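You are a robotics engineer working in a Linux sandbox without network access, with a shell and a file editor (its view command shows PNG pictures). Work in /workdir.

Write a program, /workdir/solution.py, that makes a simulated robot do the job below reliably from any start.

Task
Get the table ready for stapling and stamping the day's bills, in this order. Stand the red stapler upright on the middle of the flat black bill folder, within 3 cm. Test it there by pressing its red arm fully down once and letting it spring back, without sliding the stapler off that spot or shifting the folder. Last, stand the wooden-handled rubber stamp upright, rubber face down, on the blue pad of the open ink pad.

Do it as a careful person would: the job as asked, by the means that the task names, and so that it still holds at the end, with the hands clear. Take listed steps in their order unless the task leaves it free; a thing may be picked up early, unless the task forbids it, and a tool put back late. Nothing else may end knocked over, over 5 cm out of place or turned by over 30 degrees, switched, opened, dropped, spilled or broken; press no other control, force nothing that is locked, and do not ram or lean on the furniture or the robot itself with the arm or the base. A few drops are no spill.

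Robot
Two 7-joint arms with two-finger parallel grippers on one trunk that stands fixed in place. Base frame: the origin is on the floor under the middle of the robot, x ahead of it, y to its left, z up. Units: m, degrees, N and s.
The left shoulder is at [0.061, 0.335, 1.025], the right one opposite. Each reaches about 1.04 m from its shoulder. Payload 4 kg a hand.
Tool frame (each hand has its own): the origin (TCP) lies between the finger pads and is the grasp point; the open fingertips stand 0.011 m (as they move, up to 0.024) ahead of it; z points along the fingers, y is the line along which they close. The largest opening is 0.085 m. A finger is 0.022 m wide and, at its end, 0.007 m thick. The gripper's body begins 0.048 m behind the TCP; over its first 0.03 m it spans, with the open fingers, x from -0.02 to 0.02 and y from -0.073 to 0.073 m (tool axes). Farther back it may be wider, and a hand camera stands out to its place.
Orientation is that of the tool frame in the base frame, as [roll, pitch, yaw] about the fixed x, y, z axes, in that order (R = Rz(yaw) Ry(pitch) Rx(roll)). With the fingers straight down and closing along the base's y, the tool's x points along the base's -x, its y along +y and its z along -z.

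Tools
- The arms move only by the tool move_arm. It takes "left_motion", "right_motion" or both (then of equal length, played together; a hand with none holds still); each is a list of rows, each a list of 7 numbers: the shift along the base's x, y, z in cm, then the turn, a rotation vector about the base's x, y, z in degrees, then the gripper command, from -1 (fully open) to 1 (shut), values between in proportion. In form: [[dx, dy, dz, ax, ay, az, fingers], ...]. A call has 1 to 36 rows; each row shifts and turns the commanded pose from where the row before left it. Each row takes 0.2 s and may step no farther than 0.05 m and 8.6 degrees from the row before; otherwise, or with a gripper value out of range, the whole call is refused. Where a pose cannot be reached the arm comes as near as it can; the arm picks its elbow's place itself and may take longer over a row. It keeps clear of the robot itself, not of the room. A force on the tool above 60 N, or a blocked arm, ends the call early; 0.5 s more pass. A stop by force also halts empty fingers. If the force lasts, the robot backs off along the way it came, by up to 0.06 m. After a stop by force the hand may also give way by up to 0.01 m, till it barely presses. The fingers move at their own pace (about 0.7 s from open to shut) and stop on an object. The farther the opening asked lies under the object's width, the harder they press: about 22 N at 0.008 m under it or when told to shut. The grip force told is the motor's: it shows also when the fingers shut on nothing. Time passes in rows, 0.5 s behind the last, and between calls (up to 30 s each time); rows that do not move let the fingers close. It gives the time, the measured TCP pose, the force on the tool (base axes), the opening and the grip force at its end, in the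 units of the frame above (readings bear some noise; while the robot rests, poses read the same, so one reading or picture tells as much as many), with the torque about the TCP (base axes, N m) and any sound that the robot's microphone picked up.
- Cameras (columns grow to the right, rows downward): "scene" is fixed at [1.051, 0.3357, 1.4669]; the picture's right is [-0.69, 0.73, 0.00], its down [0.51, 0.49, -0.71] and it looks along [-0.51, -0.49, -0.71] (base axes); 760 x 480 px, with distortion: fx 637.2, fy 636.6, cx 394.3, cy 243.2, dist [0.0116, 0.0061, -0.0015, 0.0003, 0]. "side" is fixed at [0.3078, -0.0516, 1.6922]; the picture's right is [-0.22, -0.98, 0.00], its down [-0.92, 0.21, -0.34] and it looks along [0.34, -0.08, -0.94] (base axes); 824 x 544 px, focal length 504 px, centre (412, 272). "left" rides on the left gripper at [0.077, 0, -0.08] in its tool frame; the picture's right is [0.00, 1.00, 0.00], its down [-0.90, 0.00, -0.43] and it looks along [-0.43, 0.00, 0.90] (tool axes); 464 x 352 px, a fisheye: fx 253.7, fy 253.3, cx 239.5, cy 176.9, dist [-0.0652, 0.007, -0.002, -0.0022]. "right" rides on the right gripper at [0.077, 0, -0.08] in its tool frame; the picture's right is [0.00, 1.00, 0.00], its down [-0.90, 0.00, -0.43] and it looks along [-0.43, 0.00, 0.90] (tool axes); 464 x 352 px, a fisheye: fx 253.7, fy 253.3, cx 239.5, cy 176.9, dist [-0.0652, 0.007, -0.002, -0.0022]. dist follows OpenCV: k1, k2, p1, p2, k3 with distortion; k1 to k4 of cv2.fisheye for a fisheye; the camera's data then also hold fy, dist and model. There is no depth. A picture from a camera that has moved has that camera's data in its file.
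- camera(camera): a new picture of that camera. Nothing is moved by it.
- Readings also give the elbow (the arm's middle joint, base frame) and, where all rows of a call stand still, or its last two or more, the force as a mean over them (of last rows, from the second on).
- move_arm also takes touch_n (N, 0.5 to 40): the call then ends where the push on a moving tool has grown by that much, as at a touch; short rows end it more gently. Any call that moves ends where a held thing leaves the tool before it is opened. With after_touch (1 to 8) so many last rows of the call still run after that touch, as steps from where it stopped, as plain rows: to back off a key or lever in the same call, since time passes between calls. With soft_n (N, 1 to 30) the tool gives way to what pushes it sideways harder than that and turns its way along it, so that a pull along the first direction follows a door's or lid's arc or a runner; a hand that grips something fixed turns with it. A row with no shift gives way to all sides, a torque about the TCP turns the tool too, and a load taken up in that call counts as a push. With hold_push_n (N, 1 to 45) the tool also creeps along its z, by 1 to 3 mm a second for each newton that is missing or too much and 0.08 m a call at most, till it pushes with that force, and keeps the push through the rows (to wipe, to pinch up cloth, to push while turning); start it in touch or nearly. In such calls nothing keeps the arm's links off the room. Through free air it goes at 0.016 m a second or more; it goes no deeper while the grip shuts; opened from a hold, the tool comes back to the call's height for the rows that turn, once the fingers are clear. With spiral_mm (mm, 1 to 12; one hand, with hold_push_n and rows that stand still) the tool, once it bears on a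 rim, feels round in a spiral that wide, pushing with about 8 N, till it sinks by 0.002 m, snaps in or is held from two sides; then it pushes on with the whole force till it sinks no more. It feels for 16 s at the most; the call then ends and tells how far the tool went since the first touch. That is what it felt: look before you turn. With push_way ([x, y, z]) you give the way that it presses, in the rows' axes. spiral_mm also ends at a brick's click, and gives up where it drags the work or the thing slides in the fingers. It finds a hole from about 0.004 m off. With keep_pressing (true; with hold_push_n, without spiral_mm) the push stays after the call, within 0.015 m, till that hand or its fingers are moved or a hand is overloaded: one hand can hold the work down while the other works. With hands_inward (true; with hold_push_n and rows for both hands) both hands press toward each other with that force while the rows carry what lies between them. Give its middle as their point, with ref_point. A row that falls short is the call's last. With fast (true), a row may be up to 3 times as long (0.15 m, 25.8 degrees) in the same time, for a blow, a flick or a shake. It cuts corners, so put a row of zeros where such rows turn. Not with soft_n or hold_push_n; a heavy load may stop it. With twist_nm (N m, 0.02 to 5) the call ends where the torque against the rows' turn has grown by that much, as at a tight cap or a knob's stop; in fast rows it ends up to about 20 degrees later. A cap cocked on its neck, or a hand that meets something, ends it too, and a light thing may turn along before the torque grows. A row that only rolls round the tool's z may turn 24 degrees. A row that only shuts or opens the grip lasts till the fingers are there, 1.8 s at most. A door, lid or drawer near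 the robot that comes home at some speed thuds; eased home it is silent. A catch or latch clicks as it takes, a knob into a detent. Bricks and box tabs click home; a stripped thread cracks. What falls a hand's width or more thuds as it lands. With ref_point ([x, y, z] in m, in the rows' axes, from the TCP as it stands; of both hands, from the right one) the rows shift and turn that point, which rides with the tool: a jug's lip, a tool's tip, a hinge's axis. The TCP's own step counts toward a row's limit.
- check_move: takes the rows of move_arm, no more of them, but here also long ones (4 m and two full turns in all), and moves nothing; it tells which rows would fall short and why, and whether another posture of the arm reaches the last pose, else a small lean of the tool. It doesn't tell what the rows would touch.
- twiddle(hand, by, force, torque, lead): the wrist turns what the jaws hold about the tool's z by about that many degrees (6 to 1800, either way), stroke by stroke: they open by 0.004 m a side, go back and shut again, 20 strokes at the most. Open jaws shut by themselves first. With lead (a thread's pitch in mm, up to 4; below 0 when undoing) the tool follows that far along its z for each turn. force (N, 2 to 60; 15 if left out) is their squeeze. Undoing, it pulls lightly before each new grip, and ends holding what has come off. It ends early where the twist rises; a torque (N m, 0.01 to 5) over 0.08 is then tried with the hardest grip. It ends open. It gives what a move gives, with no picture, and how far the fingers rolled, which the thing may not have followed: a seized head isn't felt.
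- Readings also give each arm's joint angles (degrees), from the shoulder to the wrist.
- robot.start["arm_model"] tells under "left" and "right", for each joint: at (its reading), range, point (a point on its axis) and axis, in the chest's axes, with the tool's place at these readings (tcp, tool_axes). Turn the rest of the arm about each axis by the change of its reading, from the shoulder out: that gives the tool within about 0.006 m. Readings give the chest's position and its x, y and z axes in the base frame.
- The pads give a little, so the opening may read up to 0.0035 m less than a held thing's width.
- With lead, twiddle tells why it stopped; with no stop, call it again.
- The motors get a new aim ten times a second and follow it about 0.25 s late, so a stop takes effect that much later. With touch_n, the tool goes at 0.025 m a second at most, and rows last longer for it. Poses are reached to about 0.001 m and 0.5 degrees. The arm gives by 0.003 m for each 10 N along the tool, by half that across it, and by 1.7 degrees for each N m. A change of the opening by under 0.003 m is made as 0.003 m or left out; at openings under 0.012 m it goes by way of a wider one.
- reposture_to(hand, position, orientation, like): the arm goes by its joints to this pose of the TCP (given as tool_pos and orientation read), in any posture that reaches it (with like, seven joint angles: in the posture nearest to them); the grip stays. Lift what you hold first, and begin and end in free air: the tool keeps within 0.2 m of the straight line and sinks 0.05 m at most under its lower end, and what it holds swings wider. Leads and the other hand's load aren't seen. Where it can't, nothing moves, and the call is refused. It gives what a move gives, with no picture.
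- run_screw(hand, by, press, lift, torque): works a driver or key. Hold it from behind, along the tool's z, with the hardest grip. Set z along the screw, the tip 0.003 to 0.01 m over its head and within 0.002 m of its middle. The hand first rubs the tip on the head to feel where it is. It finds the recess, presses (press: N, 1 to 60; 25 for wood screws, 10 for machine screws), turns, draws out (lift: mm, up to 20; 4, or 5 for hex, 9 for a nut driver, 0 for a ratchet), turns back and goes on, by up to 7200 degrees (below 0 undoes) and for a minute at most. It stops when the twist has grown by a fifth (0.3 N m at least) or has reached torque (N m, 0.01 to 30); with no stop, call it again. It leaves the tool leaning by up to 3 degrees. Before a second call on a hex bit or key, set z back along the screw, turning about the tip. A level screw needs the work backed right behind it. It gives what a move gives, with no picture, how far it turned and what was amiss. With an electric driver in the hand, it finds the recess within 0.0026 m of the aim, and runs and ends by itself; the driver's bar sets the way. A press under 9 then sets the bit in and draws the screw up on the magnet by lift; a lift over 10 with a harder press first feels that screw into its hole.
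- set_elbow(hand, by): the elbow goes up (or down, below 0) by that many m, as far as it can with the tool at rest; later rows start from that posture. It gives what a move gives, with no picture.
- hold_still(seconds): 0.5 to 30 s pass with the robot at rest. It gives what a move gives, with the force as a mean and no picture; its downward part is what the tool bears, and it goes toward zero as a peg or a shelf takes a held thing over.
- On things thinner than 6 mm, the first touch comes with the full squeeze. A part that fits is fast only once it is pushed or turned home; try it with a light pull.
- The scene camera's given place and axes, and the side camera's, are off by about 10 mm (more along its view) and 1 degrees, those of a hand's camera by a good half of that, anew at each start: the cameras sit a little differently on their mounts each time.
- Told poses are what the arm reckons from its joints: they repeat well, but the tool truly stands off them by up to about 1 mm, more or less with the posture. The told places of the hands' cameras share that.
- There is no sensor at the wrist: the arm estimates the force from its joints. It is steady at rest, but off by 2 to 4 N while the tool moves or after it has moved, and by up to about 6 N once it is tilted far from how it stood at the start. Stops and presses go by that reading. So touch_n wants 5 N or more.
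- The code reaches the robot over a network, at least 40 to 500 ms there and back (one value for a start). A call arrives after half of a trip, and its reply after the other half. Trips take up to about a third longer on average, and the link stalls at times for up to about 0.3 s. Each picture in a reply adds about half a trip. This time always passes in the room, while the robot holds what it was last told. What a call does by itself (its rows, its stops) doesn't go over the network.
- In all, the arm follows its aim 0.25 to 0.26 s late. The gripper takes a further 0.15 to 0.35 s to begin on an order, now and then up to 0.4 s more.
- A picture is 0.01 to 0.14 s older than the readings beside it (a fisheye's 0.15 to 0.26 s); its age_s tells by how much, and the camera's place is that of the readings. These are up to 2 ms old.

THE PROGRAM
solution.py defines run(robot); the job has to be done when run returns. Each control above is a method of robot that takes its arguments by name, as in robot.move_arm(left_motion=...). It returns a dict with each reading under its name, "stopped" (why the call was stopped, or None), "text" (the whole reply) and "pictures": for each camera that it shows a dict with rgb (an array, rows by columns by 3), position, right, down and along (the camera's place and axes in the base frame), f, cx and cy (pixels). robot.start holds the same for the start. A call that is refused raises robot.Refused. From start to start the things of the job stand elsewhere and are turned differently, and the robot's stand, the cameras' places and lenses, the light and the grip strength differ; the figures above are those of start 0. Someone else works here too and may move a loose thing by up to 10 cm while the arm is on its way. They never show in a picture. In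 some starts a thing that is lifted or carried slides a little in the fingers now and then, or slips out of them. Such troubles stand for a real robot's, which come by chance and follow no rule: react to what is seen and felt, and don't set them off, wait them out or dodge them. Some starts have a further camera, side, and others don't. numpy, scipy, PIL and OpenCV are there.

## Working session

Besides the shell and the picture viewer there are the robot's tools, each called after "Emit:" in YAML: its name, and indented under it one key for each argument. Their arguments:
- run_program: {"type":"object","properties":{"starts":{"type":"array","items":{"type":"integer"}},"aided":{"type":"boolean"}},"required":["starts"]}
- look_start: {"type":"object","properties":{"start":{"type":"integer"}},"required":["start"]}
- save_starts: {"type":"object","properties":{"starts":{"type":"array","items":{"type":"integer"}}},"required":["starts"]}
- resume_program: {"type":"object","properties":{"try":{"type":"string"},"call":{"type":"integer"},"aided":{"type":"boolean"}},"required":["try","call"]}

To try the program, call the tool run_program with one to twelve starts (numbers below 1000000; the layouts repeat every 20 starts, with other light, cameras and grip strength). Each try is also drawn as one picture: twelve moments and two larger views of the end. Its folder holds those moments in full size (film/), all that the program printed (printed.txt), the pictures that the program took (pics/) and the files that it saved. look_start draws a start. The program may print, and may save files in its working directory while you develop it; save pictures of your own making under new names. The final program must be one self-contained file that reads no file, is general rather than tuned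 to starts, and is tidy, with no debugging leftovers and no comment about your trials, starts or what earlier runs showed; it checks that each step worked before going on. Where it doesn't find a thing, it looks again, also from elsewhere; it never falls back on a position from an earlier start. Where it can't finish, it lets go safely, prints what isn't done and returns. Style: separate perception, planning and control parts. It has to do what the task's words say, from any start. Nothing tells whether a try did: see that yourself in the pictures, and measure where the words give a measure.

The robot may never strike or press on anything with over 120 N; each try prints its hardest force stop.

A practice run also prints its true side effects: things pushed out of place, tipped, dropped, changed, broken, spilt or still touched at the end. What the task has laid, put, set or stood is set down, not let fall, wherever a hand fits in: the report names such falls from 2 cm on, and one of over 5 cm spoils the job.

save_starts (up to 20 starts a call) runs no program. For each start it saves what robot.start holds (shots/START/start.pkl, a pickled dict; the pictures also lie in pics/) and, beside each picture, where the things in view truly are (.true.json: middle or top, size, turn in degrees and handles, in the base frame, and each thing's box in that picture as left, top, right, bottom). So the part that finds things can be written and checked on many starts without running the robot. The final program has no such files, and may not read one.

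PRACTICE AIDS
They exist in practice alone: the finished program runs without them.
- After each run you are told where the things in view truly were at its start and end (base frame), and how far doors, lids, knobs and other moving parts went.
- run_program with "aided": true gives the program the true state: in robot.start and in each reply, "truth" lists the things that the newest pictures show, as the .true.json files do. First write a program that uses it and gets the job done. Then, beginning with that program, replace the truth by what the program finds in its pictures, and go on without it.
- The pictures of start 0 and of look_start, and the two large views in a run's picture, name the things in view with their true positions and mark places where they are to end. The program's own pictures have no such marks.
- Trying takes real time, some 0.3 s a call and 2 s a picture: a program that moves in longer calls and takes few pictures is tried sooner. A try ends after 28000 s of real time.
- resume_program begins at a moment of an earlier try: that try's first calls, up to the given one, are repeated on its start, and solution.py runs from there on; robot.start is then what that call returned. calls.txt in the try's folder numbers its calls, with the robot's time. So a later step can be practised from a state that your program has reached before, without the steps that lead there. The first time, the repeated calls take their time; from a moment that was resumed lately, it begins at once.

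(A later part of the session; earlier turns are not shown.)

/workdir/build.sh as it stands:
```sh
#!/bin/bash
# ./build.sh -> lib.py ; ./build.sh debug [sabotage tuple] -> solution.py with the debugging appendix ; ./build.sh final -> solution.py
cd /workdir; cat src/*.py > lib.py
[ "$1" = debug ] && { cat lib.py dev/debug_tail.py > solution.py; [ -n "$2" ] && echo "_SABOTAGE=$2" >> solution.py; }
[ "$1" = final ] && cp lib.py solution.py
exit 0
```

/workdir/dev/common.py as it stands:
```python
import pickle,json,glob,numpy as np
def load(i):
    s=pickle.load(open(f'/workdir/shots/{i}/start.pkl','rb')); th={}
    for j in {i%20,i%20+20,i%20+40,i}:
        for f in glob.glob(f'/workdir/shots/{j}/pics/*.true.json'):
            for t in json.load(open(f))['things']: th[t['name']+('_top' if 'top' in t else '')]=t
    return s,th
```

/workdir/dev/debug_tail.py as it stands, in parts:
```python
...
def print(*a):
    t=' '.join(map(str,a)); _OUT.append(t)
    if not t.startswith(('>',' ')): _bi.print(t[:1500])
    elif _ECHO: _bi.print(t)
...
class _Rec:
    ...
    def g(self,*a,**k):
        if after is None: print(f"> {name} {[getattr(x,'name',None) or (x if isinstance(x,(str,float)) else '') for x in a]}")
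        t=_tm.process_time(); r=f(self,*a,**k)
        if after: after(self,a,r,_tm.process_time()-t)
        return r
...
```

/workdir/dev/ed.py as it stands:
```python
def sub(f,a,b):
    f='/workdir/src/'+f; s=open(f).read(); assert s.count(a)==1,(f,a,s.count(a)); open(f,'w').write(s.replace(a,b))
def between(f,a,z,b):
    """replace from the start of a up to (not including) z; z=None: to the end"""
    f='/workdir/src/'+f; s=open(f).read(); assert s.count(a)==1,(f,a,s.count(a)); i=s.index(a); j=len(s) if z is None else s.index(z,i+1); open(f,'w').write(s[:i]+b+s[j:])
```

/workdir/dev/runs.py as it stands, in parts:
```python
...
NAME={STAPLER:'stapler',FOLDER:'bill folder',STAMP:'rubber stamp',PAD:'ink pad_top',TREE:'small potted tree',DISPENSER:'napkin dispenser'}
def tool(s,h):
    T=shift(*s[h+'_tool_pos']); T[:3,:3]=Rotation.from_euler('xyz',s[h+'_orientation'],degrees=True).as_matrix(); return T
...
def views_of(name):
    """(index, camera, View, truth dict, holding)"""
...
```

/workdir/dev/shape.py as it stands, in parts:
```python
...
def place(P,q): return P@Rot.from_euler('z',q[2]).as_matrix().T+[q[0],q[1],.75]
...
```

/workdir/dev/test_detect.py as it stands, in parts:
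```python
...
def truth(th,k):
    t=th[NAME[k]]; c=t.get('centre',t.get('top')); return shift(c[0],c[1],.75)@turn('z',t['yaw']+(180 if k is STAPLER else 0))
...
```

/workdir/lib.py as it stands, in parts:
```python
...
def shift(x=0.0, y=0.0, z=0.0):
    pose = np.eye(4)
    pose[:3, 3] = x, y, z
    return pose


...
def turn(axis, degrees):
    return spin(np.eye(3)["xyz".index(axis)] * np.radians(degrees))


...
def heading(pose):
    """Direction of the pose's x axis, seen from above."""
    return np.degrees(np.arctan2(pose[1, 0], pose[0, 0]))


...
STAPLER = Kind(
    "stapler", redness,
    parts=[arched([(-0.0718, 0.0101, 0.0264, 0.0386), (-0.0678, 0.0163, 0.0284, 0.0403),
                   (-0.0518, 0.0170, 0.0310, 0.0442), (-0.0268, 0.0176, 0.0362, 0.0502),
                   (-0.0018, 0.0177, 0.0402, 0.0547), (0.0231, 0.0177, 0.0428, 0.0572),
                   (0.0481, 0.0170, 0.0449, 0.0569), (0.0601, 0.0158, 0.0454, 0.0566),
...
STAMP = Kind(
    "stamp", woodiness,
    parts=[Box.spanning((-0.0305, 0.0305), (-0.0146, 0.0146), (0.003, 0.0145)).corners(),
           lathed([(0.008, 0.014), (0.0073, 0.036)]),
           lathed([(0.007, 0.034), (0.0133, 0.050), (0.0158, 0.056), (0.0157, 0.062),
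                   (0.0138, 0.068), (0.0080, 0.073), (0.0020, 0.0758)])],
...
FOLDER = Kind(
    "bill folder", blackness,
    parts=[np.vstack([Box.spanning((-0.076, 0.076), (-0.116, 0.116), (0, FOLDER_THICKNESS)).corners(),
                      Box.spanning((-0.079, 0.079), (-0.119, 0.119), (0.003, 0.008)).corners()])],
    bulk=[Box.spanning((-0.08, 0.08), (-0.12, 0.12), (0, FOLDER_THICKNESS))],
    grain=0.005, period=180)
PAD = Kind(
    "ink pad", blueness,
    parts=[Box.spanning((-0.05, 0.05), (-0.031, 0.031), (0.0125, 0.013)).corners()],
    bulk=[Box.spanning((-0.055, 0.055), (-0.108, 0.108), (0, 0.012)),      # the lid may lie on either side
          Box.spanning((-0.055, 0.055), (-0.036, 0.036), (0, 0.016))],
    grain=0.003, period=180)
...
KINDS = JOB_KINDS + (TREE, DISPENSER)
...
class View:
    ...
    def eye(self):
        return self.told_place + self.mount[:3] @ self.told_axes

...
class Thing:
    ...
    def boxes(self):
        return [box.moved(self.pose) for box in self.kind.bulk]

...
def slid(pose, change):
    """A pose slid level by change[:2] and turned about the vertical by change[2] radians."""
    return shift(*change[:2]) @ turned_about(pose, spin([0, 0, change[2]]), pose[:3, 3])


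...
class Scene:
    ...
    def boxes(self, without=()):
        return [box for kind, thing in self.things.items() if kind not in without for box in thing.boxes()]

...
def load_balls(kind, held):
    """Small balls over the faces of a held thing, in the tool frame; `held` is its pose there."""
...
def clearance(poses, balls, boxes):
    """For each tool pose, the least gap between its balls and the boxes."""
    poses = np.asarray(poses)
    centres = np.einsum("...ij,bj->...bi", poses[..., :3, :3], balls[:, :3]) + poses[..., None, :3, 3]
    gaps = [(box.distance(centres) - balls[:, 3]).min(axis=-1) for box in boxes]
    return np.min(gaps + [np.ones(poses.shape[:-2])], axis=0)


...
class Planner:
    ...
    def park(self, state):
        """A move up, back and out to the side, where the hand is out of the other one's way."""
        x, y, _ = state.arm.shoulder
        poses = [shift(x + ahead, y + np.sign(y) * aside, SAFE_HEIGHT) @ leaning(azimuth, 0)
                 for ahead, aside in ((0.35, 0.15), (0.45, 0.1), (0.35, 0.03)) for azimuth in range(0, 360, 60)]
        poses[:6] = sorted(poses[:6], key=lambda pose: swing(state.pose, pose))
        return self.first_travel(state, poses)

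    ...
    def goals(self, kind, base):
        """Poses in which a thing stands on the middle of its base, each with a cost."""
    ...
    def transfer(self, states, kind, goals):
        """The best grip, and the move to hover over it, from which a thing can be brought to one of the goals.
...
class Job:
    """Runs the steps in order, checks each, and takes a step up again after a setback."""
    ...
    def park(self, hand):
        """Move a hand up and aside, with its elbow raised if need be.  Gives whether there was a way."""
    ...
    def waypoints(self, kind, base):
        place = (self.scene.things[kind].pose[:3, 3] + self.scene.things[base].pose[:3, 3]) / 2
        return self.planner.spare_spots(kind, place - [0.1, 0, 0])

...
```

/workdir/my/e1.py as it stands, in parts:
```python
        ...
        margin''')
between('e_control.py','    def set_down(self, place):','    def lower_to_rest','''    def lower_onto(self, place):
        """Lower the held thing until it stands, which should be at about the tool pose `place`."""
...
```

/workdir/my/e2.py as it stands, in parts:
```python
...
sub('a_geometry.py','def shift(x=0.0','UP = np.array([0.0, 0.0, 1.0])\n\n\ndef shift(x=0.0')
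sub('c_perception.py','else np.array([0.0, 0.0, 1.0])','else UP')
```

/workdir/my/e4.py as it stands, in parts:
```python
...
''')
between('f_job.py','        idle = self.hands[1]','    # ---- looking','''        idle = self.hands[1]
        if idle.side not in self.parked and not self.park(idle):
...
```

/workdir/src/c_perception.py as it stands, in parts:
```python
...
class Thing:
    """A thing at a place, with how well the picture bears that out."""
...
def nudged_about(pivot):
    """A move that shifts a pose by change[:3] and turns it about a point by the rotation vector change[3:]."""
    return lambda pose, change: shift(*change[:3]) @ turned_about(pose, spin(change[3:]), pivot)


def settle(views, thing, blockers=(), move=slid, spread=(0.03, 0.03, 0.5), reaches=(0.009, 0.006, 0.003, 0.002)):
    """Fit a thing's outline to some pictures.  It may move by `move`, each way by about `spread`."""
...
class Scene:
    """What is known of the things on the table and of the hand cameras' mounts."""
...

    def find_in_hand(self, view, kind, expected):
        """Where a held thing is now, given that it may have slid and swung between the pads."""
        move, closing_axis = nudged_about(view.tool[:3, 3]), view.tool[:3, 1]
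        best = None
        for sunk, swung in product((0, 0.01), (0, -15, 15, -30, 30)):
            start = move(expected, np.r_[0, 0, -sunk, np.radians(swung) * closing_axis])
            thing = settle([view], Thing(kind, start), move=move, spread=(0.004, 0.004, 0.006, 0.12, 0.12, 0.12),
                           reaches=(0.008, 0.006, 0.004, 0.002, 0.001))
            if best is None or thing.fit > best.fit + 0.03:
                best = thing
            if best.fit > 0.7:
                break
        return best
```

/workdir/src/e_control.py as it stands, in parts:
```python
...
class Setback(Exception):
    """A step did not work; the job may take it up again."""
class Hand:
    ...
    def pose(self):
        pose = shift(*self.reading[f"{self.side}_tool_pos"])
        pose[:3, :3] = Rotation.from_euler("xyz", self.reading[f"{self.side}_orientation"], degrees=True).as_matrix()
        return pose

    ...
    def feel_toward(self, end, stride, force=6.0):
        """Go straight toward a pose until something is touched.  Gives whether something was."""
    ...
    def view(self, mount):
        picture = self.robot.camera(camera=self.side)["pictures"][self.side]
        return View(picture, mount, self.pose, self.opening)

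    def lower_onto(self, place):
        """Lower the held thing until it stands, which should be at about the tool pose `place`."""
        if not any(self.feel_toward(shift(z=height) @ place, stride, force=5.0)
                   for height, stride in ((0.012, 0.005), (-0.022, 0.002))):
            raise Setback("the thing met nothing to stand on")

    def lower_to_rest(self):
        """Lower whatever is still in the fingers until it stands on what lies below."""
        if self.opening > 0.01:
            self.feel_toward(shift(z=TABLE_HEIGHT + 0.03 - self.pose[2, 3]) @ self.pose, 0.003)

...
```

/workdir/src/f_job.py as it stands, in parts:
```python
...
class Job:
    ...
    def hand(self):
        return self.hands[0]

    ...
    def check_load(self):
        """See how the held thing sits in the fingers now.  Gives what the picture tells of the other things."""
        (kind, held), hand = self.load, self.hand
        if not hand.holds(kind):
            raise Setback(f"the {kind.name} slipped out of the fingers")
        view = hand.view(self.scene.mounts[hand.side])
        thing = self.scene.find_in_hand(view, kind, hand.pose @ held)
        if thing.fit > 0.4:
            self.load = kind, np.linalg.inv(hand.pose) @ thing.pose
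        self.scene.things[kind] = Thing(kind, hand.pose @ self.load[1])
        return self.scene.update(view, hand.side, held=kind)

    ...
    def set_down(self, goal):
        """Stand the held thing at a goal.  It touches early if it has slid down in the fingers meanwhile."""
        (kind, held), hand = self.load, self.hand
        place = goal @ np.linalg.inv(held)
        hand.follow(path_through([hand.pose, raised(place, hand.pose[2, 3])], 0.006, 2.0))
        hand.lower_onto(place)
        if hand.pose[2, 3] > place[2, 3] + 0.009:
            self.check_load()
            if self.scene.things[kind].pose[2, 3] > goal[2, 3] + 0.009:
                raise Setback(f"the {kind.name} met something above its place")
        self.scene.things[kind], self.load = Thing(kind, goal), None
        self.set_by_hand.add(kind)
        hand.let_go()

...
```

View /workdir/my/m.png

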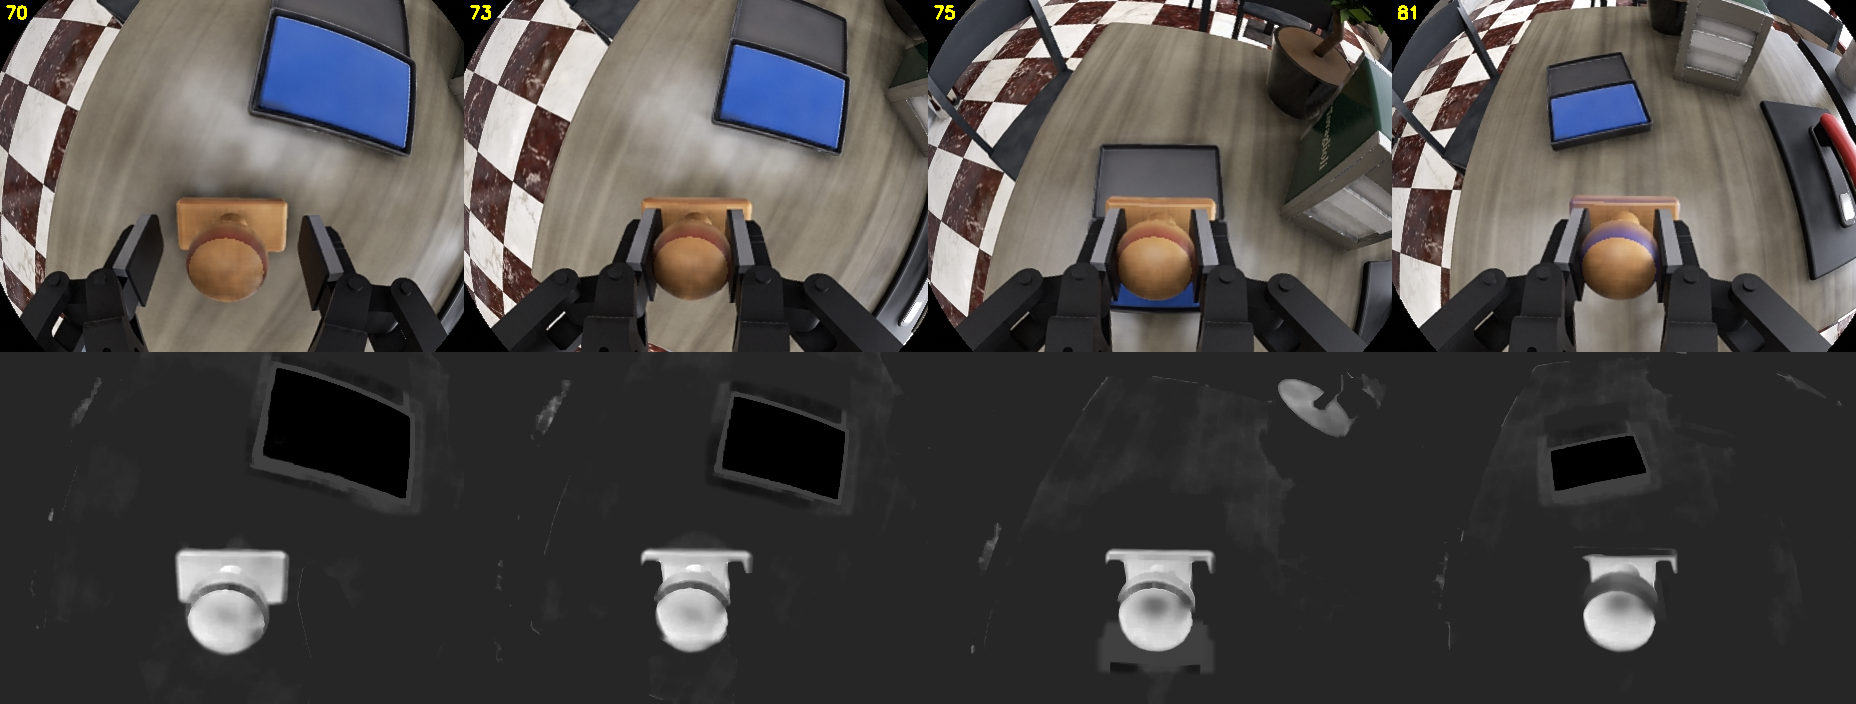

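```bash
cd /workdir && grep -H "in hand.* stamp@" runs/01[1-5]*/debug.txt | sed 's/runs.//; s/.debug.txt: *in hand [0-9.]*s stamp@([^)]*) h[-0-9]*//; s/ m0.00//' | sort -t h -k2 | awk '{print}' | sort -k4 | head -120
```

```text
014_start68 tilt10 fit0.00 sh0.00 ERR(5,-0,-2)/-11 ttilt0 moved[10.5, 4.8, -2.9] turned[6.2, -8.6, -10.1]
015_start78 tilt30 fit0.10 sh0.20 ERR(12,-7,3)/2 ttilt0 moved[26.2, -14.7, 7.9] turned[-14.7, -26.1, 0.1]
011_start18 tilt1 fit0.98 sh0.21 ERR(-0,-0,-0)/-2 ttilt2 moved[-0.2, -0.8, 0.0] turned[-1.4, 0.3, -0.7]
013_start26 tilt3 fit0.98 sh0.21 ERR(-1,-3,-7)/-0 ttilt0 moved[1.0, -3.2, -6.2] turned[-0.9, -2.5, -2.4]
011_start18 tilt2 fit0.98 sh0.22 ERR(0,-0,-1)/-2 ttilt0 moved[-1.6, 1.1, -0.3] turned[1.3, 0.9, -1.6]
013_start33 tilt1 fit1.00 sh0.23 ERR(-2,-0,1)/0 ttilt6 moved[1.3, -1.0, -2.4] turned[-0.5, -0.4, 0.2]
013_start26 tilt1 fit0.97 sh0.24 ERR(-2,-2,-2)/-0 ttilt2 moved[-1.7, -1.8, 5.1] turned[-0.4, 0.6, -0.1]
012_start4 tilt1 fit0.99 sh0.24 ERR(-2,2,-0)/0 ttilt2 moved[-2.1, 1.4, -0.4] turned[0.3, 1.3, 0.4]
014_start68 tilt1 fit0.85 sh0.25 ERR(1,-0,-0)/0 ttilt3 moved[1.0, 2.1, -1.8] turned[0.4, -0.5, 0.3]
015_start4 tilt28 fit0.40 sh0.26 ERR(-3,9,4)/0 ttilt0 moved[-10.2, 25.4, 8.7] turned[25.9, 11.2, -0.2]
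015_start75 tilt1 fit0.81 sh0.26 ERR(1,-2,-2)/-4 ttilt0 moved[-0.4, -1.8, -1.2] turned[-0.9, -0.5, -0.8]
012_start4 tilt1 fit0.97 sh0.26 ERR(2,-1,-1)/2 ttilt3 moved[-0.5, -1.1, -0.1] turned[-0.4, 0.1, 0.7]
015_start20 tilt1 fit0.98 sh0.27 ERR(-1,-1,-1)/0 ttilt1 moved[0.3, -1.0, 3.8] turned[-0.6, -0.1, 2.5]
015_start20 tilt1 fit0.98 sh0.27 ERR(-1,1,-3)/-3 ttilt0 moved[-1.3, 0.7, -4.1] turned[-0.5, -0.2, -2.1]
014_start66 tilt3 fit0.99 sh0.27 ERR(2,0,1)/-0 ttilt4 moved[-0.0, -0.7, 1.7] turned[-2.2, -2.1, -0.4]
013_start38 tilt3 fit0.83 sh0.28 ERR(-1,1,-4)/-1 ttilt1 moved[-6.9, -2.0, 10.6] turned[-1.2, 2.5, 3.6]
011_start1 tilt1 fit0.98 sh0.28 ERR(-2,0,-1)/-0 ttilt1 moved[0.5, 0.7, -1.6] turned[0.3, -0.4, -0.8]
015_start75 tilt1 fit0.86 sh0.28 ERR(-3,-1,-6)/-4 ttilt2 moved[-0.2, 0.0, -3.9] turned[1.1, -0.5, -0.5]
015_start72 tilt3 fit0.87 sh0.29 ERR(-1,-2,-3)/-1 ttilt0 moved[-0.5, -2.8, -3.6] turned[-3.0, 1.5, -0.8]
011_start1 tilt0 fit0.92 sh0.29 ERR(-1,1,0)/1 ttilt1 moved[-0.9, 1.3, -0.3] turned[0.2, 0.0, 3.2]
015_start4 tilt3 fit0.84 sh0.29 ERR(-1,13,-22)/1 ttilt28 moved[-0.4, 5.5, -21.2] turned[2.9, 0.2, 1.1]
015_start78 tilt28 fit0.27 sh0.29 ERR(-3,-11,-3)/1 ttilt0 moved[-6.0, -26.8, 1.2] turned[-27.3, 2.5, 0.7]
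014_start66 tilt30 fit0.24 sh0.29 ERR(12,1,3)/0 ttilt0 moved[29.9, 2.9, 8.0] turned[2.9, -29.9, -0.0]
015_start72 tilt2 fit0.90 sh0.30 ERR(-0,-0,-4)/-1 ttilt3 moved[-0.2, -0.5, -0.2] turned[-1.1, 1.4, -0.3]
014_start60 tilt1 fit0.94 sh0.30 ERR(-2,-0,-4)/-0 ttilt0 moved[-0.4, -1.9, -4.8] turned[-1.3, -0.3, -1.5]
013_start33 tilt4 fit0.79 sh0.31 ERR(3,-0,-0)/3 ttilt10 moved[-0.2, -4.7, 0.1] turned[-4.1, 0.6, 1.8]
014_start60 tilt1 fit0.94 sh0.32 ERR(-2,-2,-4)/0 ttilt1 moved[-0.2, 0.5, 1.5] turned[-0.1, 0.9, -0.2]
015_start4 tilt0 fit0.80 sh0.32 ERR(2,13,-31)/4 ttilt32 moved[0.5, -0.1, -7.9] turned[0.1, -0.3, 1.8]
011_start15 tilt2 fit0.92 sh0.33 ERR(1,-1,-0)/-2 ttilt1 moved[0.4, 0.1, 4.9] turned[1.4, -0.6, -1.2]
013_start38 tilt0 fit0.73 sh0.35 ERR(3,5,-15)/-5 ttilt0 moved[0.9, 4.0, -14.5] turned[0.0, 0.4, -4.3]
011_start15 tilt2 fit0.91 sh0.36 ERR(-0,1,-5)/-0 ttilt0 moved[-0.2, 0.2, -6.1] turned[0.6, -1.5, 0.4]
011_start14 tilt2 fit0.91 sh0.39 ERR(1,-1,-2)/-1 ttilt3 moved[-0.0, 0.0, 0.4] turned[-1.8, -1.8, -0.3]
015_start76 tilt1 fit0.90 sh0.40 ERR(0,-0,-2)/-1 ttilt0 moved[-1.1, 0.7, -2.1] turned[-0.2, -0.8, -0.1]
011_start14 tilt1 fit0.90 sh0.42 ERR(1,0,-4)/-1 ttilt0 moved[0.7, 1.5, -2.6] turned[1.4, -0.1, -1.8]
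015_start76 tilt2 fit0.93 sh0.44 ERR(-0,-1,1)/-1 ttilt1 moved[0.0, -0.1, 1.8] turned[1.0, -1.2, 0.1]
011_start12 tilt2 fit0.97 sh0.44 ERR(1,2,-0)/1 ttilt2 moved[1.0, -0.6, 4.1] turned[0.2, -1.8, 2.0]
014_start63 tilt3 fit0.85 sh0.45 ERR(1,-2,8)/1 ttilt0 moved[-0.8, -0.7, 7.1] turned[0.8, 2.2, 2.1]
014_start63 tilt2 fit0.91 sh0.45 ERR(2,-1,5)/0 ttilt3 moved[1.0, 1.4, -1.7] turned[1.6, -1.3, -0.9]
013_start21 tilt16 fit0.92 sh0.47 ERR(-2,-0,3)/1 ttilt13 moved[-1.3, 1.5, -0.1] turned[-1.2, -1.4, 3.1]
013_start21 tilt0 fit0.92 sh0.48 ERR(-1,-1,3)/-0 ttilt3 moved[-0.4, 0.8, -1.6] turned[0.3, -0.3, -0.5]
011_start12 tilt2 fit0.88 sh0.48 ERR(-2,1,-4)/-1 ttilt0 moved[-1.3, -0.5, -4.1] turned[-2.3, 0.2, -1.1]
013_start32 tilt0 fit0.92 sh0.50 ERR(1,-0,0)/-1 ttilt1 moved[-0.4, -0.8, 0.3] turned[-0.3, 0.2, -1.1]
014_start67 tilt3 fit0.80 sh0.53 ERR(-0,-3,-1)/-0 ttilt3 moved[-0.3, -3.2, -0.7] turned[-3.1, 0.2, -0.4]
014_start67 tilt3 fit0.83 sh0.53 ERR(-2,-1,-0)/0 ttilt0 moved[-0.9, 0.6, -0.7] turned[0.1, -3.0, -1.9]
013_start32 tilt1 fit0.86 sh0.55 ERR(0,1,-0)/1 ttilt0 moved[-0.4, 1.0, 0.0] turned[0.2, 0.8, 2.2]
015_start77 tilt5 fit0.85 sh0.57 ERR(2,0,-2)/1 ttilt7 moved[-0.4, -1.9, -0.8] turned[-4.6, -0.2, -4.0]
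013_start37 tilt6 fit0.76 sh0.59 ERR(2,-1,-1)/0 ttilt5 moved[-2.3, 0.7, -0.7] turned[1.1, 4.5, 1.5]
015_start77 tilt6 fit0.81 sh0.60 ERR(3,0,-1)/1 ttilt0 moved[-2.2, -0.0, 0.4] turned[0.4, 5.3, 0.5]
015_start77 tilt0 fit0.84 sh0.60 ERR(3,1,-2)/0 ttilt5 moved[-0.1, 0.0, 0.2] turned[-0.2, 0.7, -0.0]
013_start37 tilt3 fit0.75 sh0.61 ERR(4,-1,1)/-1 ttilt4 moved[0.2, -0.7, 1.5] turned[-2.5, 1.5, -0.2]
012_start25 tilt2 fit0.79 sh0.62 ERR(0,-1,0)/-0 ttilt1 moved[1.2, -2.2, -0.9] turned[-2.1, -0.3, 0.6]
014_start65 tilt0 fit0.80 sh0.62 ERR(1,-1,1)/-0 ttilt0 moved[0.7, -0.4, 1.6] turned[0.3, 0.1, 4.5]
014_start65 tilt2 fit0.83 sh0.62 ERR(1,0,2)/-1 ttilt0 moved[-0.9, -1.4, 0.8] turned[-0.4, 1.4, -0.7]
011_start5 tilt3 fit0.87 sh0.65 ERR(2,0,-1)/-2 ttilt5 moved[-0.3, 1.5, 1.6] turned[2.3, -1.0, -0.7]
015_start13 tilt2 fit0.86 sh0.66 ERR(-1,1,0)/0 ttilt2 moved[1.5, 2.5, 3.2] turned[-0.8, -2.4, -0.5]
012_start25 tilt1 fit0.76 sh0.66 ERR(1,1,1)/-1 ttilt1 moved[0.1, 1.0, 1.2] turned[0.6, -0.3, -0.4]
015_start37 tilt1 fit0.89 sh0.68 ERR(-0,0,-1)/-1 ttilt0 moved[-0.3, 0.3, -0.6] turned[-0.5, 0.9, -1.5]
015_start37 tilt2 fit0.90 sh0.68 ERR(1,-1,-2)/-2 ttilt1 moved[-0.2, -0.7, -0.3] turned[1.5, 0.8, -0.6]
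011_start17 tilt2 fit0.90 sh0.70 ERR(0,0,0)/-1 ttilt0 moved[-1.0, -0.5, 0.2] turned[0.1, 1.8, 0.2]
011_start17 tilt1 fit0.91 sh0.71 ERR(1,0,-1)/-1 ttilt2 moved[0.8, -0.7, -0.9] turned[-0.0, -0.6, 1.1]
013_start35 tilt2 fit0.81 sh0.72 ERR(-0,0,1)/-2 ttilt0 moved[1.1, -0.8, 0.4] turned[-1.4, -1.7, -0.7]
011_start5 tilt5 fit0.85 sh0.72 ERR(0,-3,-3)/-0 ttilt0 moved[-0.1, 2.1, -1.9] turned[5.3, 0.6, -1.1]
013_start35 tilt2 fit0.93 sh0.72 ERR(1,-0,1)/0 ttilt1 moved[-0.0, 1.0, 0.4] turned[2.5, 0.3, 2.4]
014_start64 tilt0 fit0.81 sh0.74 ERR(0,0,0)/1 ttilt0 moved[-0.4, 2.7, 0.1] turned[0.2, -0.4, 1.4]
014_start70 tilt0 fit0.89 sh0.74 ERR(0,0,0)/2 ttilt0 moved[-1.0, 1.5, -0.5] turned[0.0, 0.3, 0.6]
015_start73 tilt2 fit0.84 sh0.74 ERR(0,0,1)/-0 ttilt1 moved[-1.8, 1.6, 2.2] turned[0.8, 2.0, -0.0]
015_start73 tilt1 fit0.79 sh0.74 ERR(1,-1,-0)/-0 ttilt0 moved[0.0, 0.2, 0.7] turned[0.2, -0.4, 1.5]
015_start79 tilt1 fit0.89 sh0.75 ERR(-1,-2,0)/-0 ttilt0 moved[-0.3, -0.3, -1.0] turned[0.5, -0.2, 0.6]
014_start70 tilt3 fit0.78 sh0.75 ERR(-1,1,0)/3 ttilt0 moved[1.5, 0.2, -0.2] turned[-0.7, -3.5, 1.5]
014_start61 tilt2 fit0.77 sh0.75 ERR(2,-2,-1)/-2 ttilt0 moved[0.1, -0.1, -0.9] turned[-0.2, 1.6, -0.5]
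014_start61 tilt3 fit0.76 sh0.76 ERR(-0,0,-1)/-2 ttilt2 moved[-0.4, 0.9, 0.5] turned[0.6, -2.7, -0.2]
014_start64 tilt1 fit0.85 sh0.76 ERR(1,-0,-0)/3 ttilt0 moved[0.7, -1.0, -0.2] turned[-0.3, -0.6, 0.9]
015_start13 tilt2 fit0.83 sh0.76 ERR(1,-1,-0)/1 ttilt0 moved[0.3, -0.5, -1.5] turned[-0.3, -1.4, 1.6]
015_start79 tilt0 fit0.87 sh0.76 ERR(1,-1,0)/1 ttilt1 moved[-1.1, 1.0, 0.7] turned[-0.4, -0.3, 0.7]
014_start69 tilt0 fit0.90 sh0.76 ERR(2,-0,0)/-0 ttilt0 moved[0.4, 0.0, -0.2] turned[-0.2, 0.0, 1.9]
014_start69 tilt2 fit0.73 sh0.76 ERR(3,-1,1)/-1 ttilt0 moved[1.0, -1.9, 0.1] turned[-0.4, -1.5, -0.8]
014_start62 tilt2 fit0.86 sh0.77 ERR(-0,-1,-1)/1 ttilt0 moved[-0.2, -1.6, -0.7] turned[-1.7, -0.1, 0.3]
011_start13 tilt2 fit0.67 sh0.78 ERR(-1,-1,-0)/-0 ttilt0 moved[-0.5, 0.9, -0.8] turned[0.5, -1.5, 0.6]
014_start62 tilt2 fit0.73 sh0.78 ERR(-1,0,-1)/-0 ttilt1 moved[-1.1, 0.7, -0.2] turned[-0.2, -1.4, -1.0]
011_start13 tilt2 fit0.78 sh0.78 ERR(-2,3,0)/-0 ttilt1 moved[-1.6, 1.7, 1.0] turned[-1.8, 1.4, 0.0]
014_start71 tilt2 fit0.79 sh0.78 ERR(0,-1,-1)/0 ttilt0 moved[0.1, 2.4, -1.4] turned[1.7, -0.1, -2.3]
012_start38 tilt2 fit0.83 sh0.78 ERR(0,-1,2)/-1 ttilt0 moved[-0.2, -2.3, -0.9] turned[0.9, 2.4, 1.3]
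012_start38 tilt1 fit0.81 sh0.79 ERR(1,-3,0)/2 ttilt1 moved[2.0, -3.1, -1.4] turned[-0.9, -0.2, 2.1]
014_start71 tilt5 fit0.82 sh0.79 ERR(1,1,-2)/-1 ttilt6 moved[-2.0, -4.3, 1.9] turned[-4.8, 0.2, -1.6]
015_start4 tilt1 fit0.78 sh0.80 ERR(-0,-2,0)/1 ttilt2 moved[-0.2, 0.7, 0.9] turned[-0.4, -0.3, 1.1]
011_start16 tilt1 fit0.65 sh0.80 ERR(-1,-1,-1)/2 ttilt1 moved[-0.7, -0.1, -0.0] turned[-0.6, -1.1, 1.5]
015_start4 tilt3 fit0.77 sh0.80 ERR(3,2,-0)/-1 ttilt3 moved[0.5, 4.1, -1.2] turned[0.6, 2.7, -0.7]
011_start19 tilt5 fit0.78 sh0.81 ERR(-0,1,1)/-2 ttilt5 moved[2.8, 4.3, 1.0] turned[3.2, -3.4, -3.3]
011_start19 tilt2 fit0.68 sh0.81 ERR(0,0,1)/0 ttilt0 moved[-0.1, 3.3, 1.2] turned[-1.8, 0.8, -0.7]
011_start16 tilt1 fit0.62 sh0.82 ERR(-0,-2,-0)/0 ttilt0 moved[1.2, -0.6, -1.5] turned[1.2, -0.1, -1.3]
```

```bash
cd /workdir && export OMP_NUM_THREADS=1 OPENBLAS_NUM_THREADS=1 && cat > my/e5.py <<'EOF'
import sys; sys.path.insert(0,'dev')
from ed import *
between('c_perception.py','    def find_in_hand',None,'''    def find_in_hand(self, view, kind, expected):
        """Where a held thing is: about as expected, unless the picture plainly shows that it has slid or swung."""
        move, closing_axis = nudged_about(view.tool[:3, 3]), view.tool[:3, 1]
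        best = settle([view], Thing(kind, expected), move=move, spread=[0.0003] * 3 + [0.004] * 3, reaches=(0.003, 0.002))
        for swung, sunk in product((0, -15, 15, -30, 30), (0, 0.01, 0.02)):
            if best.fit > 0.65:
                break
            start = move(expected, np.r_[0, 0, -sunk, np.radians(swung) * closing_axis])
            thing = settle([view], Thing(kind, start), move=move, spread=(0.004, 0.004, 0.006, 0.12, 0.12, 0.12),
                           reaches=(0.008, 0.006, 0.004, 0.002, 0.001))
            if thing.fit > max(best.fit + 0.1, 0.6) and thing.fit * thing.shown > 0.3:
                best = thing
        return best if best.fit > 0.5 else Thing(kind, expected)


''')
sub('f_job.py','''        thing = self.scene.find_in_hand(view, kind, hand.pose @ held)
        if thing.fit > 0.4:
            self.load = kind, np.linalg.inv(hand.pose) @ thing.pose
        self.scene.things[kind] = Thing(kind, hand.pose @ self.load[1])
''','''        thing = self.scene.things[kind] = self.scene.find_in_hand(view, kind, hand.pose @ held)
        self.load = kind, np.linalg.inv(hand.pose) @ thing.pose
''')
sub('f_job.py','''        if hand.pose[2, 3] > place[2, 3] + 0.009:
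            self.check_load()
            if self.scene.things[kind].pose[2, 3] > goal[2, 3] + 0.009:
                raise Setback(f"the {kind.name} met something above its place")
''','')
sub('f_job.py','''        """Stand the held thing at a goal.  It touches early if it has slid down in the fingers meanwhile."""
''','')
between('e_control.py','    def lower_onto','    def lower_to_rest','''    def lower_onto(self, place):
        """Lower the held thing until it stands: at about the tool pose `place`, or sooner if it has slid down."""
        if not (self.feel_toward(shift(z=0.012) @ place, 0.004, force=7.0)
                or self.feel_toward(shift(z=-0.022) @ place, 0.002, force=5.0)):
            raise Setback("the thing met nothing to stand on")

''')
EOF
python3 my/e5.py && ./build.sh && cat > my/t15.py <<'EOF'
import sys; sys.path.insert(0,'dev')
from runs import *
from multiprocessing import Pool
def one(run):
    out=[]; rng=np.random.default_rng(1)
    for i,c,v,th,hold in views_of(run):
        if not hold: continue
        for k,zc in((STAPLER,.016),(STAMP,.039)):
            t=th.get(NAME[k])
            if not t or t['tilt']>1 or np.linalg.norm(np.array(t['centre'])-v.tool[:3,3])>.06 or t['foot_top_z'][0]<.772: continue
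            T=shift(*t['centre'])@turn('z',t['yaw']+180*(k is STAPLER))@shift(z=-zc)
            o=f'{k.name:8s}{run} #{i}'
            for up in(0,.008,.018):
                E=nudged_about(v.tool[:3,3])(T,np.r_[rng.normal(0,.001,3)+[0,0,up],rng.normal(0,.02,3)])
                r=Scene().find_in_hand(v,k,E); o+=f' | f{r.fit:.2f} s{r.shown:.2f} {np.round((r.pose[:3,3]-T[:3,3])*1e3).astype(int).tolist()} {np.degrees(np.arccos(min(1,r.pose[2,2]))):.0f}'
            out.append(o)
    return out
if __name__=='__main__':
    runs=[os.path.basename(d) for d in sorted(glob.glob('runs/01[45]*'))]
    for o in sorted(sum(Pool(2).map(one,runs),[])): print(o)
EOF
python3 my/t15.py
```

```text
stamp   014_start60 #80 | f0.69 s0.29 [1, -1, 0] 1 | f0.00 s0.00 [0, -1, 8] 0 | f0.00 s0.00 [0, 0, 18] 1
stamp   014_start60 #82 | f0.93 s0.33 [-2, -3, -6] 1 | f0.00 s0.00 [0, -1, 7] 1 | f0.00 s0.00 [-1, 1, 16] 1
stamp   014_start61 #95 | f0.76 s0.73 [1, -2, 0] 2 | f0.76 s0.73 [1, -2, 0] 2 | f0.77 s0.73 [1, -2, 0] 2
stamp   014_start62 #71 | f0.81 s0.78 [-1, -1, 0] 1 | f0.84 s0.77 [0, -1, 0] 1 | f0.82 s0.78 [-1, 1, 0] 3
stamp   014_start62 #73 | f0.74 s0.76 [0, 0, -1] 2 | f0.74 s0.75 [0, 0, -1] 2 | f0.73 s0.77 [0, 0, -1] 2
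stamp   014_start63 #93 | f0.70 s0.47 [0, -1, 0] 1 | f0.87 s0.42 [0, -2, 6] 1 | f0.76 s0.54 [-1, -1, 14] 5
stamp   014_start64 #73 | f0.68 s0.71 [2, -1, 0] 1 | f0.82 s0.76 [1, 0, 1] 0 | f0.81 s0.76 [1, 0, 1] 0
stamp   014_start64 #75 | f0.82 s0.69 [2, -1, 1] 1 | f0.84 s0.76 [1, 0, 1] 1 | f0.80 s0.69 [2, -1, 1] 2
stamp   014_start65 #92 | f0.70 s0.62 [1, -1, 0] 1 | f0.78 s0.62 [1, 0, 1] 0 | f0.76 s0.60 [2, 0, 2] 0
stamp   014_start65 #94 | f0.69 s0.60 [2, -1, 1] 1 | f0.86 s0.57 [0, 0, 3] 1 | f0.88 s0.56 [0, 0, 4] 2
stamp   014_start66 #92 | f0.64 s0.22 [1, -2, 0] 1 | f0.00 s0.00 [0, -1, 8] 0 | f0.00 s0.00 [0, 0, 18] 1
stamp   014_start67 #77 | f0.74 s0.54 [1, -1, 0] 1 | f0.80 s0.54 [1, -1, 1] 3 | f0.75 s0.51 [1, 0, 1] 2
stamp   014_start68 #92 | f0.00 s0.00 [1, -2, 0] 1 | f0.54 s0.25 [0, -1, 8] 0 | f0.00 s0.00 [0, 0, 18] 1
stamp   014_start69 #75 | f0.90 s0.76 [2, 0, 0] 0 | f0.90 s0.76 [2, 0, 0] 1 | f0.89 s0.76 [2, 0, 1] 0
stamp   014_start69 #77 | f0.71 s0.75 [4, -2, 1] 2 | f0.72 s0.75 [4, -2, 1] 2 | f0.70 s0.75 [4, -2, 1] 2
stamp   014_start70 #75 | f0.68 s0.74 [1, -1, 0] 1 | f0.87 s0.74 [0, 0, 1] 0 | f0.87 s0.74 [0, 0, 1] 0
stamp   014_start70 #77 | f0.75 s0.74 [0, 1, 1] 3 | f0.79 s0.74 [1, 0, 1] 3 | f0.79 s0.74 [1, 0, 1] 4
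stamp   014_start71 #75 | f0.69 s0.78 [1, -1, 0] 1 | f0.79 s0.78 [1, 0, 0] 2 | f0.79 s0.80 [1, 0, 0] 2
stamp   015_start13 #72 | f0.83 s0.71 [2, -1, 0] 2 | f0.85 s0.69 [1, -1, 1] 2 | f0.77 s0.70 [1, -2, 1] 4
stamp   015_start20 #121 | f0.89 s0.29 [1, -1, 0] 1 | f0.53 s0.25 [0, -1, 8] 0 | f0.00 s0.00 [0, 0, 18] 1
stamp   015_start20 #123 | f0.66 s0.28 [2, -1, 1] 1 | f0.54 s0.25 [-1, -1, 7] 1 | f0.00 s0.00 [-1, 1, 16] 1
stamp   015_start37 #73 | f0.77 s0.65 [-2, 0, 0] 1 | f0.90 s0.66 [-1, 0, 0] 1 | f0.91 s0.65 [-1, 0, -1] 1
stamp   015_start37 #75 | f0.71 s0.65 [2, 0, -1] 2 | f0.89 s0.68 [1, 1, -1] 2 | f0.89 s0.68 [1, 1, -1] 1
stamp   015_start4 #73 | f0.00 s0.00 [-2, -1, 0] 2 | f0.00 s0.00 [-3, -2, 8] 1 | f0.00 s0.00 [1, 1, 18] 2
stamp   015_start72 #95 | f0.54 s0.30 [-1, -1, 0] 2 | f0.00 s0.00 [-1, 1, 8] 0 | f0.00 s0.00 [-1, 1, 18] 1
stamp   015_start73 #74 | f0.80 s0.73 [1, 0, 1] 1 | f0.81 s0.75 [1, 0, 1] 1 | f0.82 s0.76 [1, 0, 1] 1
stamp   015_start73 #76 | f0.84 s0.74 [-1, 1, 2] 3 | f0.84 s0.74 [-1, 1, 2] 3 | f0.83 s0.74 [-1, 1, 2] 2
stamp   015_start75 #71 | f0.70 s0.25 [1, -2, 0] 1 | f0.00 s0.00 [0, -1, 8] 0 | f0.00 s0.00 [0, 0, 18] 1
stamp   015_start76 #92 | f0.71 s0.43 [1, -1, 0] 1 | f0.88 s0.42 [1, 0, 0] 1 | f0.84 s0.42 [1, 0, -2] 1
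stamp   015_start76 #94 | f0.77 s0.39 [2, -1, 1] 1 | f0.90 s0.41 [1, 0, 2] 1 | f0.83 s0.38 [0, 0, 4] 1
stamp   015_start77 #91 | f0.76 s0.57 [0, 0, 0] 2 | f0.82 s0.57 [0, 0, 3] 1 | f0.82 s0.57 [0, 0, 4] 1
stamp   015_start78 #113 | f0.68 s0.23 [1, -2, 0] 1 | f0.53 s0.22 [0, -1, 8] 0 | f0.00 s0.00 [0, 0, 18] 1
stamp   015_start78 #115 | f0.69 s0.25 [2, -1, 1] 1 | f0.62 s0.24 [0, -1, 7] 1 | f0.00 s0.00 [-1, 1, 16] 1
stamp   015_start79 #91 | f0.79 s0.75 [-1, -1, 0] 1 | f0.89 s0.75 [0, -1, 0] 1 | f0.72 s0.78 [1, -2, 1] 3
stamp   015_start79 #93 | f0.73 s0.74 [1, -1, 0] 1 | f0.86 s0.76 [1, -1, 1] 1 | f0.66 s0.72 [5, -1, 2] 7
stapler 014_start60 #26 | f0.94 s0.39 [-1, 0, 0] 2 | f0.97 s0.40 [0, 2, 2] 1 | f0.97 s0.40 [0, 2, 3] 1
stapler 014_start60 #28 | f0.91 s0.40 [-2, -1, 0] 2 | f0.97 s0.41 [-1, 1, 3] 2 | f0.97 s0.41 [0, 1, 4] 2
stapler 014_start61 #45 | f0.88 s0.38 [0, 0, 3] 2 | f0.87 s0.38 [0, -1, 3] 2 | f0.89 s0.39 [-4, -4, 4] 9
stapler 014_start62 #26 | f0.69 s0.41 [-1, 0, 1] 2 | f0.93 s0.39 [-2, 0, 3] 2 | f0.93 s0.39 [-2, 0, 3] 2
stapler 014_start63 #45 | f0.87 s0.41 [-1, -1, 1] 2 | f0.96 s0.41 [0, -1, 2] 1 | f0.96 s0.41 [0, -1, 3] 0
stapler 014_start63 #47 | f0.82 s0.43 [-1, -1, 0] 1 | f0.95 s0.42 [0, -1, 1] 1 | f0.95 s0.42 [0, 0, 2] 0
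stapler 014_start64 #27 | f0.94 s0.52 [1, -1, 2] 1 | f0.94 s0.52 [1, -1, 2] 1 | f0.95 s0.52 [1, -1, 2] 1
stapler 014_start64 #29 | f0.75 s0.51 [-1, -1, 1] 2 | f0.94 s0.51 [0, 0, 2] 1 | f0.93 s0.51 [1, 0, 2] 0
stapler 014_start65 #45 | f0.94 s0.39 [-1, -2, 4] 1 | f0.94 s0.39 [-1, -2, 5] 1 | f0.93 s0.39 [3, -2, 5] 4
stapler 014_start65 #47 | f0.91 s0.39 [-5, 0, 4] 6 | f0.88 s0.39 [0, 0, 3] 2 | f0.87 s0.39 [3, 0, 4] 5
stapler 014_start66 #44 | f0.66 s0.44 [-1, -2, 1] 2 | f0.98 s0.42 [1, -1, 2] 1 | f0.98 s0.42 [1, -1, 3] 0
stapler 014_start66 #46 | f0.97 s0.41 [1, -1, 3] 1 | f0.96 s0.41 [1, 0, 4] 1 | f0.96 s0.42 [1, 0, 4] 2
stapler 014_start67 #27 | f0.89 s0.51 [1, -1, 2] 1 | f0.91 s0.49 [1, -1, 2] 1 | f0.91 s0.49 [1, -1, 2] 1
stapler 014_start67 #29 | f0.74 s0.49 [-1, -1, 1] 2 | f0.91 s0.51 [-1, -1, 2] 2 | f0.92 s0.50 [-1, -1, 2] 2
stapler 014_start68 #45 | f0.86 s0.41 [-1, -1, 1] 2 | f0.96 s0.41 [1, -1, 2] 1 | f0.96 s0.41 [1, -1, 3] 1
stapler 014_start68 #47 | f0.68 s0.41 [-1, -1, 0] 2 | f0.96 s0.41 [2, -2, 2] 1 | f0.96 s0.41 [2, -2, 3] 0
stapler 014_start69 #27 | f0.94 s0.39 [-1, -2, 2] 3 | f0.94 s0.39 [-2, -3, 3] 4 | f0.94 s0.39 [3, -3, 4] 3
stapler 014_start70 #27 | f0.92 s0.49 [-1, 0, 2] 1 | f0.92 s0.48 [-1, 0, 2] 1 | f0.92 s0.48 [-1, 0, 2] 2
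stapler 014_start70 #29 | f0.75 s0.48 [-1, -1, 1] 2 | f0.89 s0.50 [0, 0, 2] 1 | f0.90 s0.49 [1, 0, 2] 1
stapler 014_start71 #26 | f0.76 s0.52 [0, 0, 1] 1 | f0.87 s0.51 [0, 0, 1] 0 | f0.87 s0.51 [1, 0, 1] 0
stapler 014_start71 #28 | f0.82 s0.51 [-1, 0, 1] 2 | f0.87 s0.50 [0, 0, 1] 0 | f0.87 s0.50 [0, 0, 1] 0
stapler 015_start20 #47 | f0.90 s0.40 [-1, -1, 1] 2 | f0.98 s0.41 [-1, 0, 3] 2 | f0.97 s0.41 [-1, 0, 4] 2
stapler 015_start20 #49 | f0.87 s0.40 [-2, -1, 0] 2 | f0.98 s0.41 [-1, 1, 4] 0 | f0.98 s0.41 [0, 1, 4] 1
stapler 015_start37 #26 | f0.74 s0.49 [0, 0, 1] 1 | f0.87 s0.48 [-1, 0, 2] 2 | f0.87 s0.48 [-1, 0, 2] 2
stapler 015_start4 #26 | f0.93 s0.40 [-1, -1, 0] 2 | f0.95 s0.40 [0, -1, 1] 1 | f0.93 s0.41 [0, -1, 1] 1
stapler 015_start73 #27 | f0.93 s0.39 [1, -1, 3] 1 | f0.92 s0.39 [1, -2, 3] 0 | f0.94 s0.39 [2, -2, 3] 2
stapler 015_start75 #26 | f0.91 s0.39 [0, 0, 3] 2 | f0.92 s0.40 [-1, 0, 3] 3 | f0.92 s0.40 [-1, 0, 3] 3
stapler 015_start75 #28 | f0.92 s0.39 [-4, 0, 4] 6 | f0.91 s0.39 [0, 0, 3] 1 | f0.91 s0.39 [4, -1, 4] 5
stapler 015_start76 #44 | f0.98 s0.42 [0, -1, 4] 1 | f0.78 s0.41 [-1, 1, 8] 0 | f0.98 s0.42 [0, 0, 5] 1
stapler 015_start76 #46 | f0.79 s0.42 [-2, -1, 1] 2 | f0.97 s0.42 [-1, 0, 4] 0 | f0.97 s0.42 [0, 0, 5] 2
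stapler 015_start78 #66 | f0.95 s0.41 [-1, -1, 1] 2 | f0.96 s0.43 [0, 0, 2] 1 | f0.96 s0.41 [0, 0, 3] 1
stapler 015_start78 #68 | f0.92 s0.44 [-2, -1, 1] 2 | f0.94 s0.43 [0, 0, 3] 1 | f0.92 s0.44 [1, 0, 3] 1
stapler 015_start79 #44 | f0.93 s0.39 [-3, 1, 3] 5 | f0.94 s0.39 [3, -3, 4] 4 | f0.94 s0.39 [3, -3, 4] 4
```

```bash
cd /workdir && export OMP_NUM_THREADS=1 OPENBLAS_NUM_THREADS=1 && cat > dev/test_moved.py <<'EOF'
"""Planner on layouts with the stapler (or stamp) moved at random."""
import sys,time; sys.path[:0]=['.','dev']
from test_detect import *
class Fake:
    def __init__(s,st): s.start=st
KIND={'stapler':(STAPLER,FOLDER),'stamp':(STAMP,PAD)}[sys.argv[4] if len(sys.argv)>4 else 'stapler']
def cases(i,N):
    s,th=load(i); j=Job(Fake(s)); P=j.planner; kind,base=KIND
    for k in KINDS:
        if NAME[k] in th: j.scene.things[k]=Thing(k,truth(th,k),fit=1); j.scene._surveyed.append(truth(th,k)[:3,3]); k.crisp and j.scene._placings.append(j.scene.things[k])
    if kind is STAMP: j.scene.things[STAPLER]=Thing(STAPLER,P.goals(STAPLER,FOLDER)[6][0])
    st=[P.park(h.state).end for h in j.hands]
    T0=j.scene.things[kind].pose; rng=np.random.default_rng(i); foot=load_balls(kind,np.eye(4)); n=0
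    while n<N:
        d=rng.uniform(.03,.1); a=rng.uniform(0,2*np.pi); T=slid(T0,np.r_[d*np.cos(a),d*np.sin(a),np.radians(rng.uniform(-30,30))])
        gap=clearance(T,foot,j.scene.boxes(without=(kind,)))
        if gap<.008: continue
        n+=1; j.scene.things[kind]=Thing(kind,T); yield j,st,T,gap
def one(i):
    out=[]; kind,base=KIND
    for n,(j,st,T,gap) in enumerate(cases(i,int(sys.argv[3]))):
        P=j.planner; t=time.time(); g,ap=P.transfer(st,kind,P.goals(kind,base)); how='direct'
        if g is None: g,ap=P.transfer(st,kind,j.waypoints(kind,base)); how='via'
        if g is None: how='FAIL'
        near=min((clearance(T,load_balls(kind,np.eye(4)),t_.boxes()),k.name) for k,t_ in j.scene.things.items() if k is not kind)
        out.append((how,g.cost if g else 9,f"{i}.{n} {how} ({T[0,3]:.3f},{T[1,3]:.3f}) h{heading(T):.0f} near {near[1]} {near[0]:.3f} cost {g and round(g.cost,2)} {g and ap.end.arm.side} {time.time()-t:.0f}s",time.time()-t))
    return out
if __name__=='__main__':
    R=sum(Pool(2).map(one,range(int(sys.argv[1]),int(sys.argv[2])),1),[])
    for how,c,o,t in R:
        if how!='direct' or c>1.5 or t>10: print(o)
    print(len(R),sum(r[0]=='FAIL' for r in R),'fail; mean time',np.mean([r[3] for r in R]))
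EOF
time python3 dev/test_moved.py 0 20 12
```

```text
6.11 FAIL (0.721,0.004) h109 near stamp 0.023 cost None None 3s
14.2 direct (0.776,0.008) h88 near stamp 0.033 cost 1.88 left 1s
14.7 direct (0.844,0.166) h62 near stamp 0.037 cost 2.64 left 1s
14.9 direct (0.823,0.166) h71 near stamp 0.037 cost 2.4 left 1s
15.4 direct (0.508,0.086) h118 near bill folder 0.026 cost 0.0 left 13s
15.11 direct (0.679,0.116) h97 near ink pad 0.016 cost 0.36 left 32s
240 1 fail; mean time 0.8798263857762019
real	2m0.135s
user	3m22.314s
sys	0m11.655s
```

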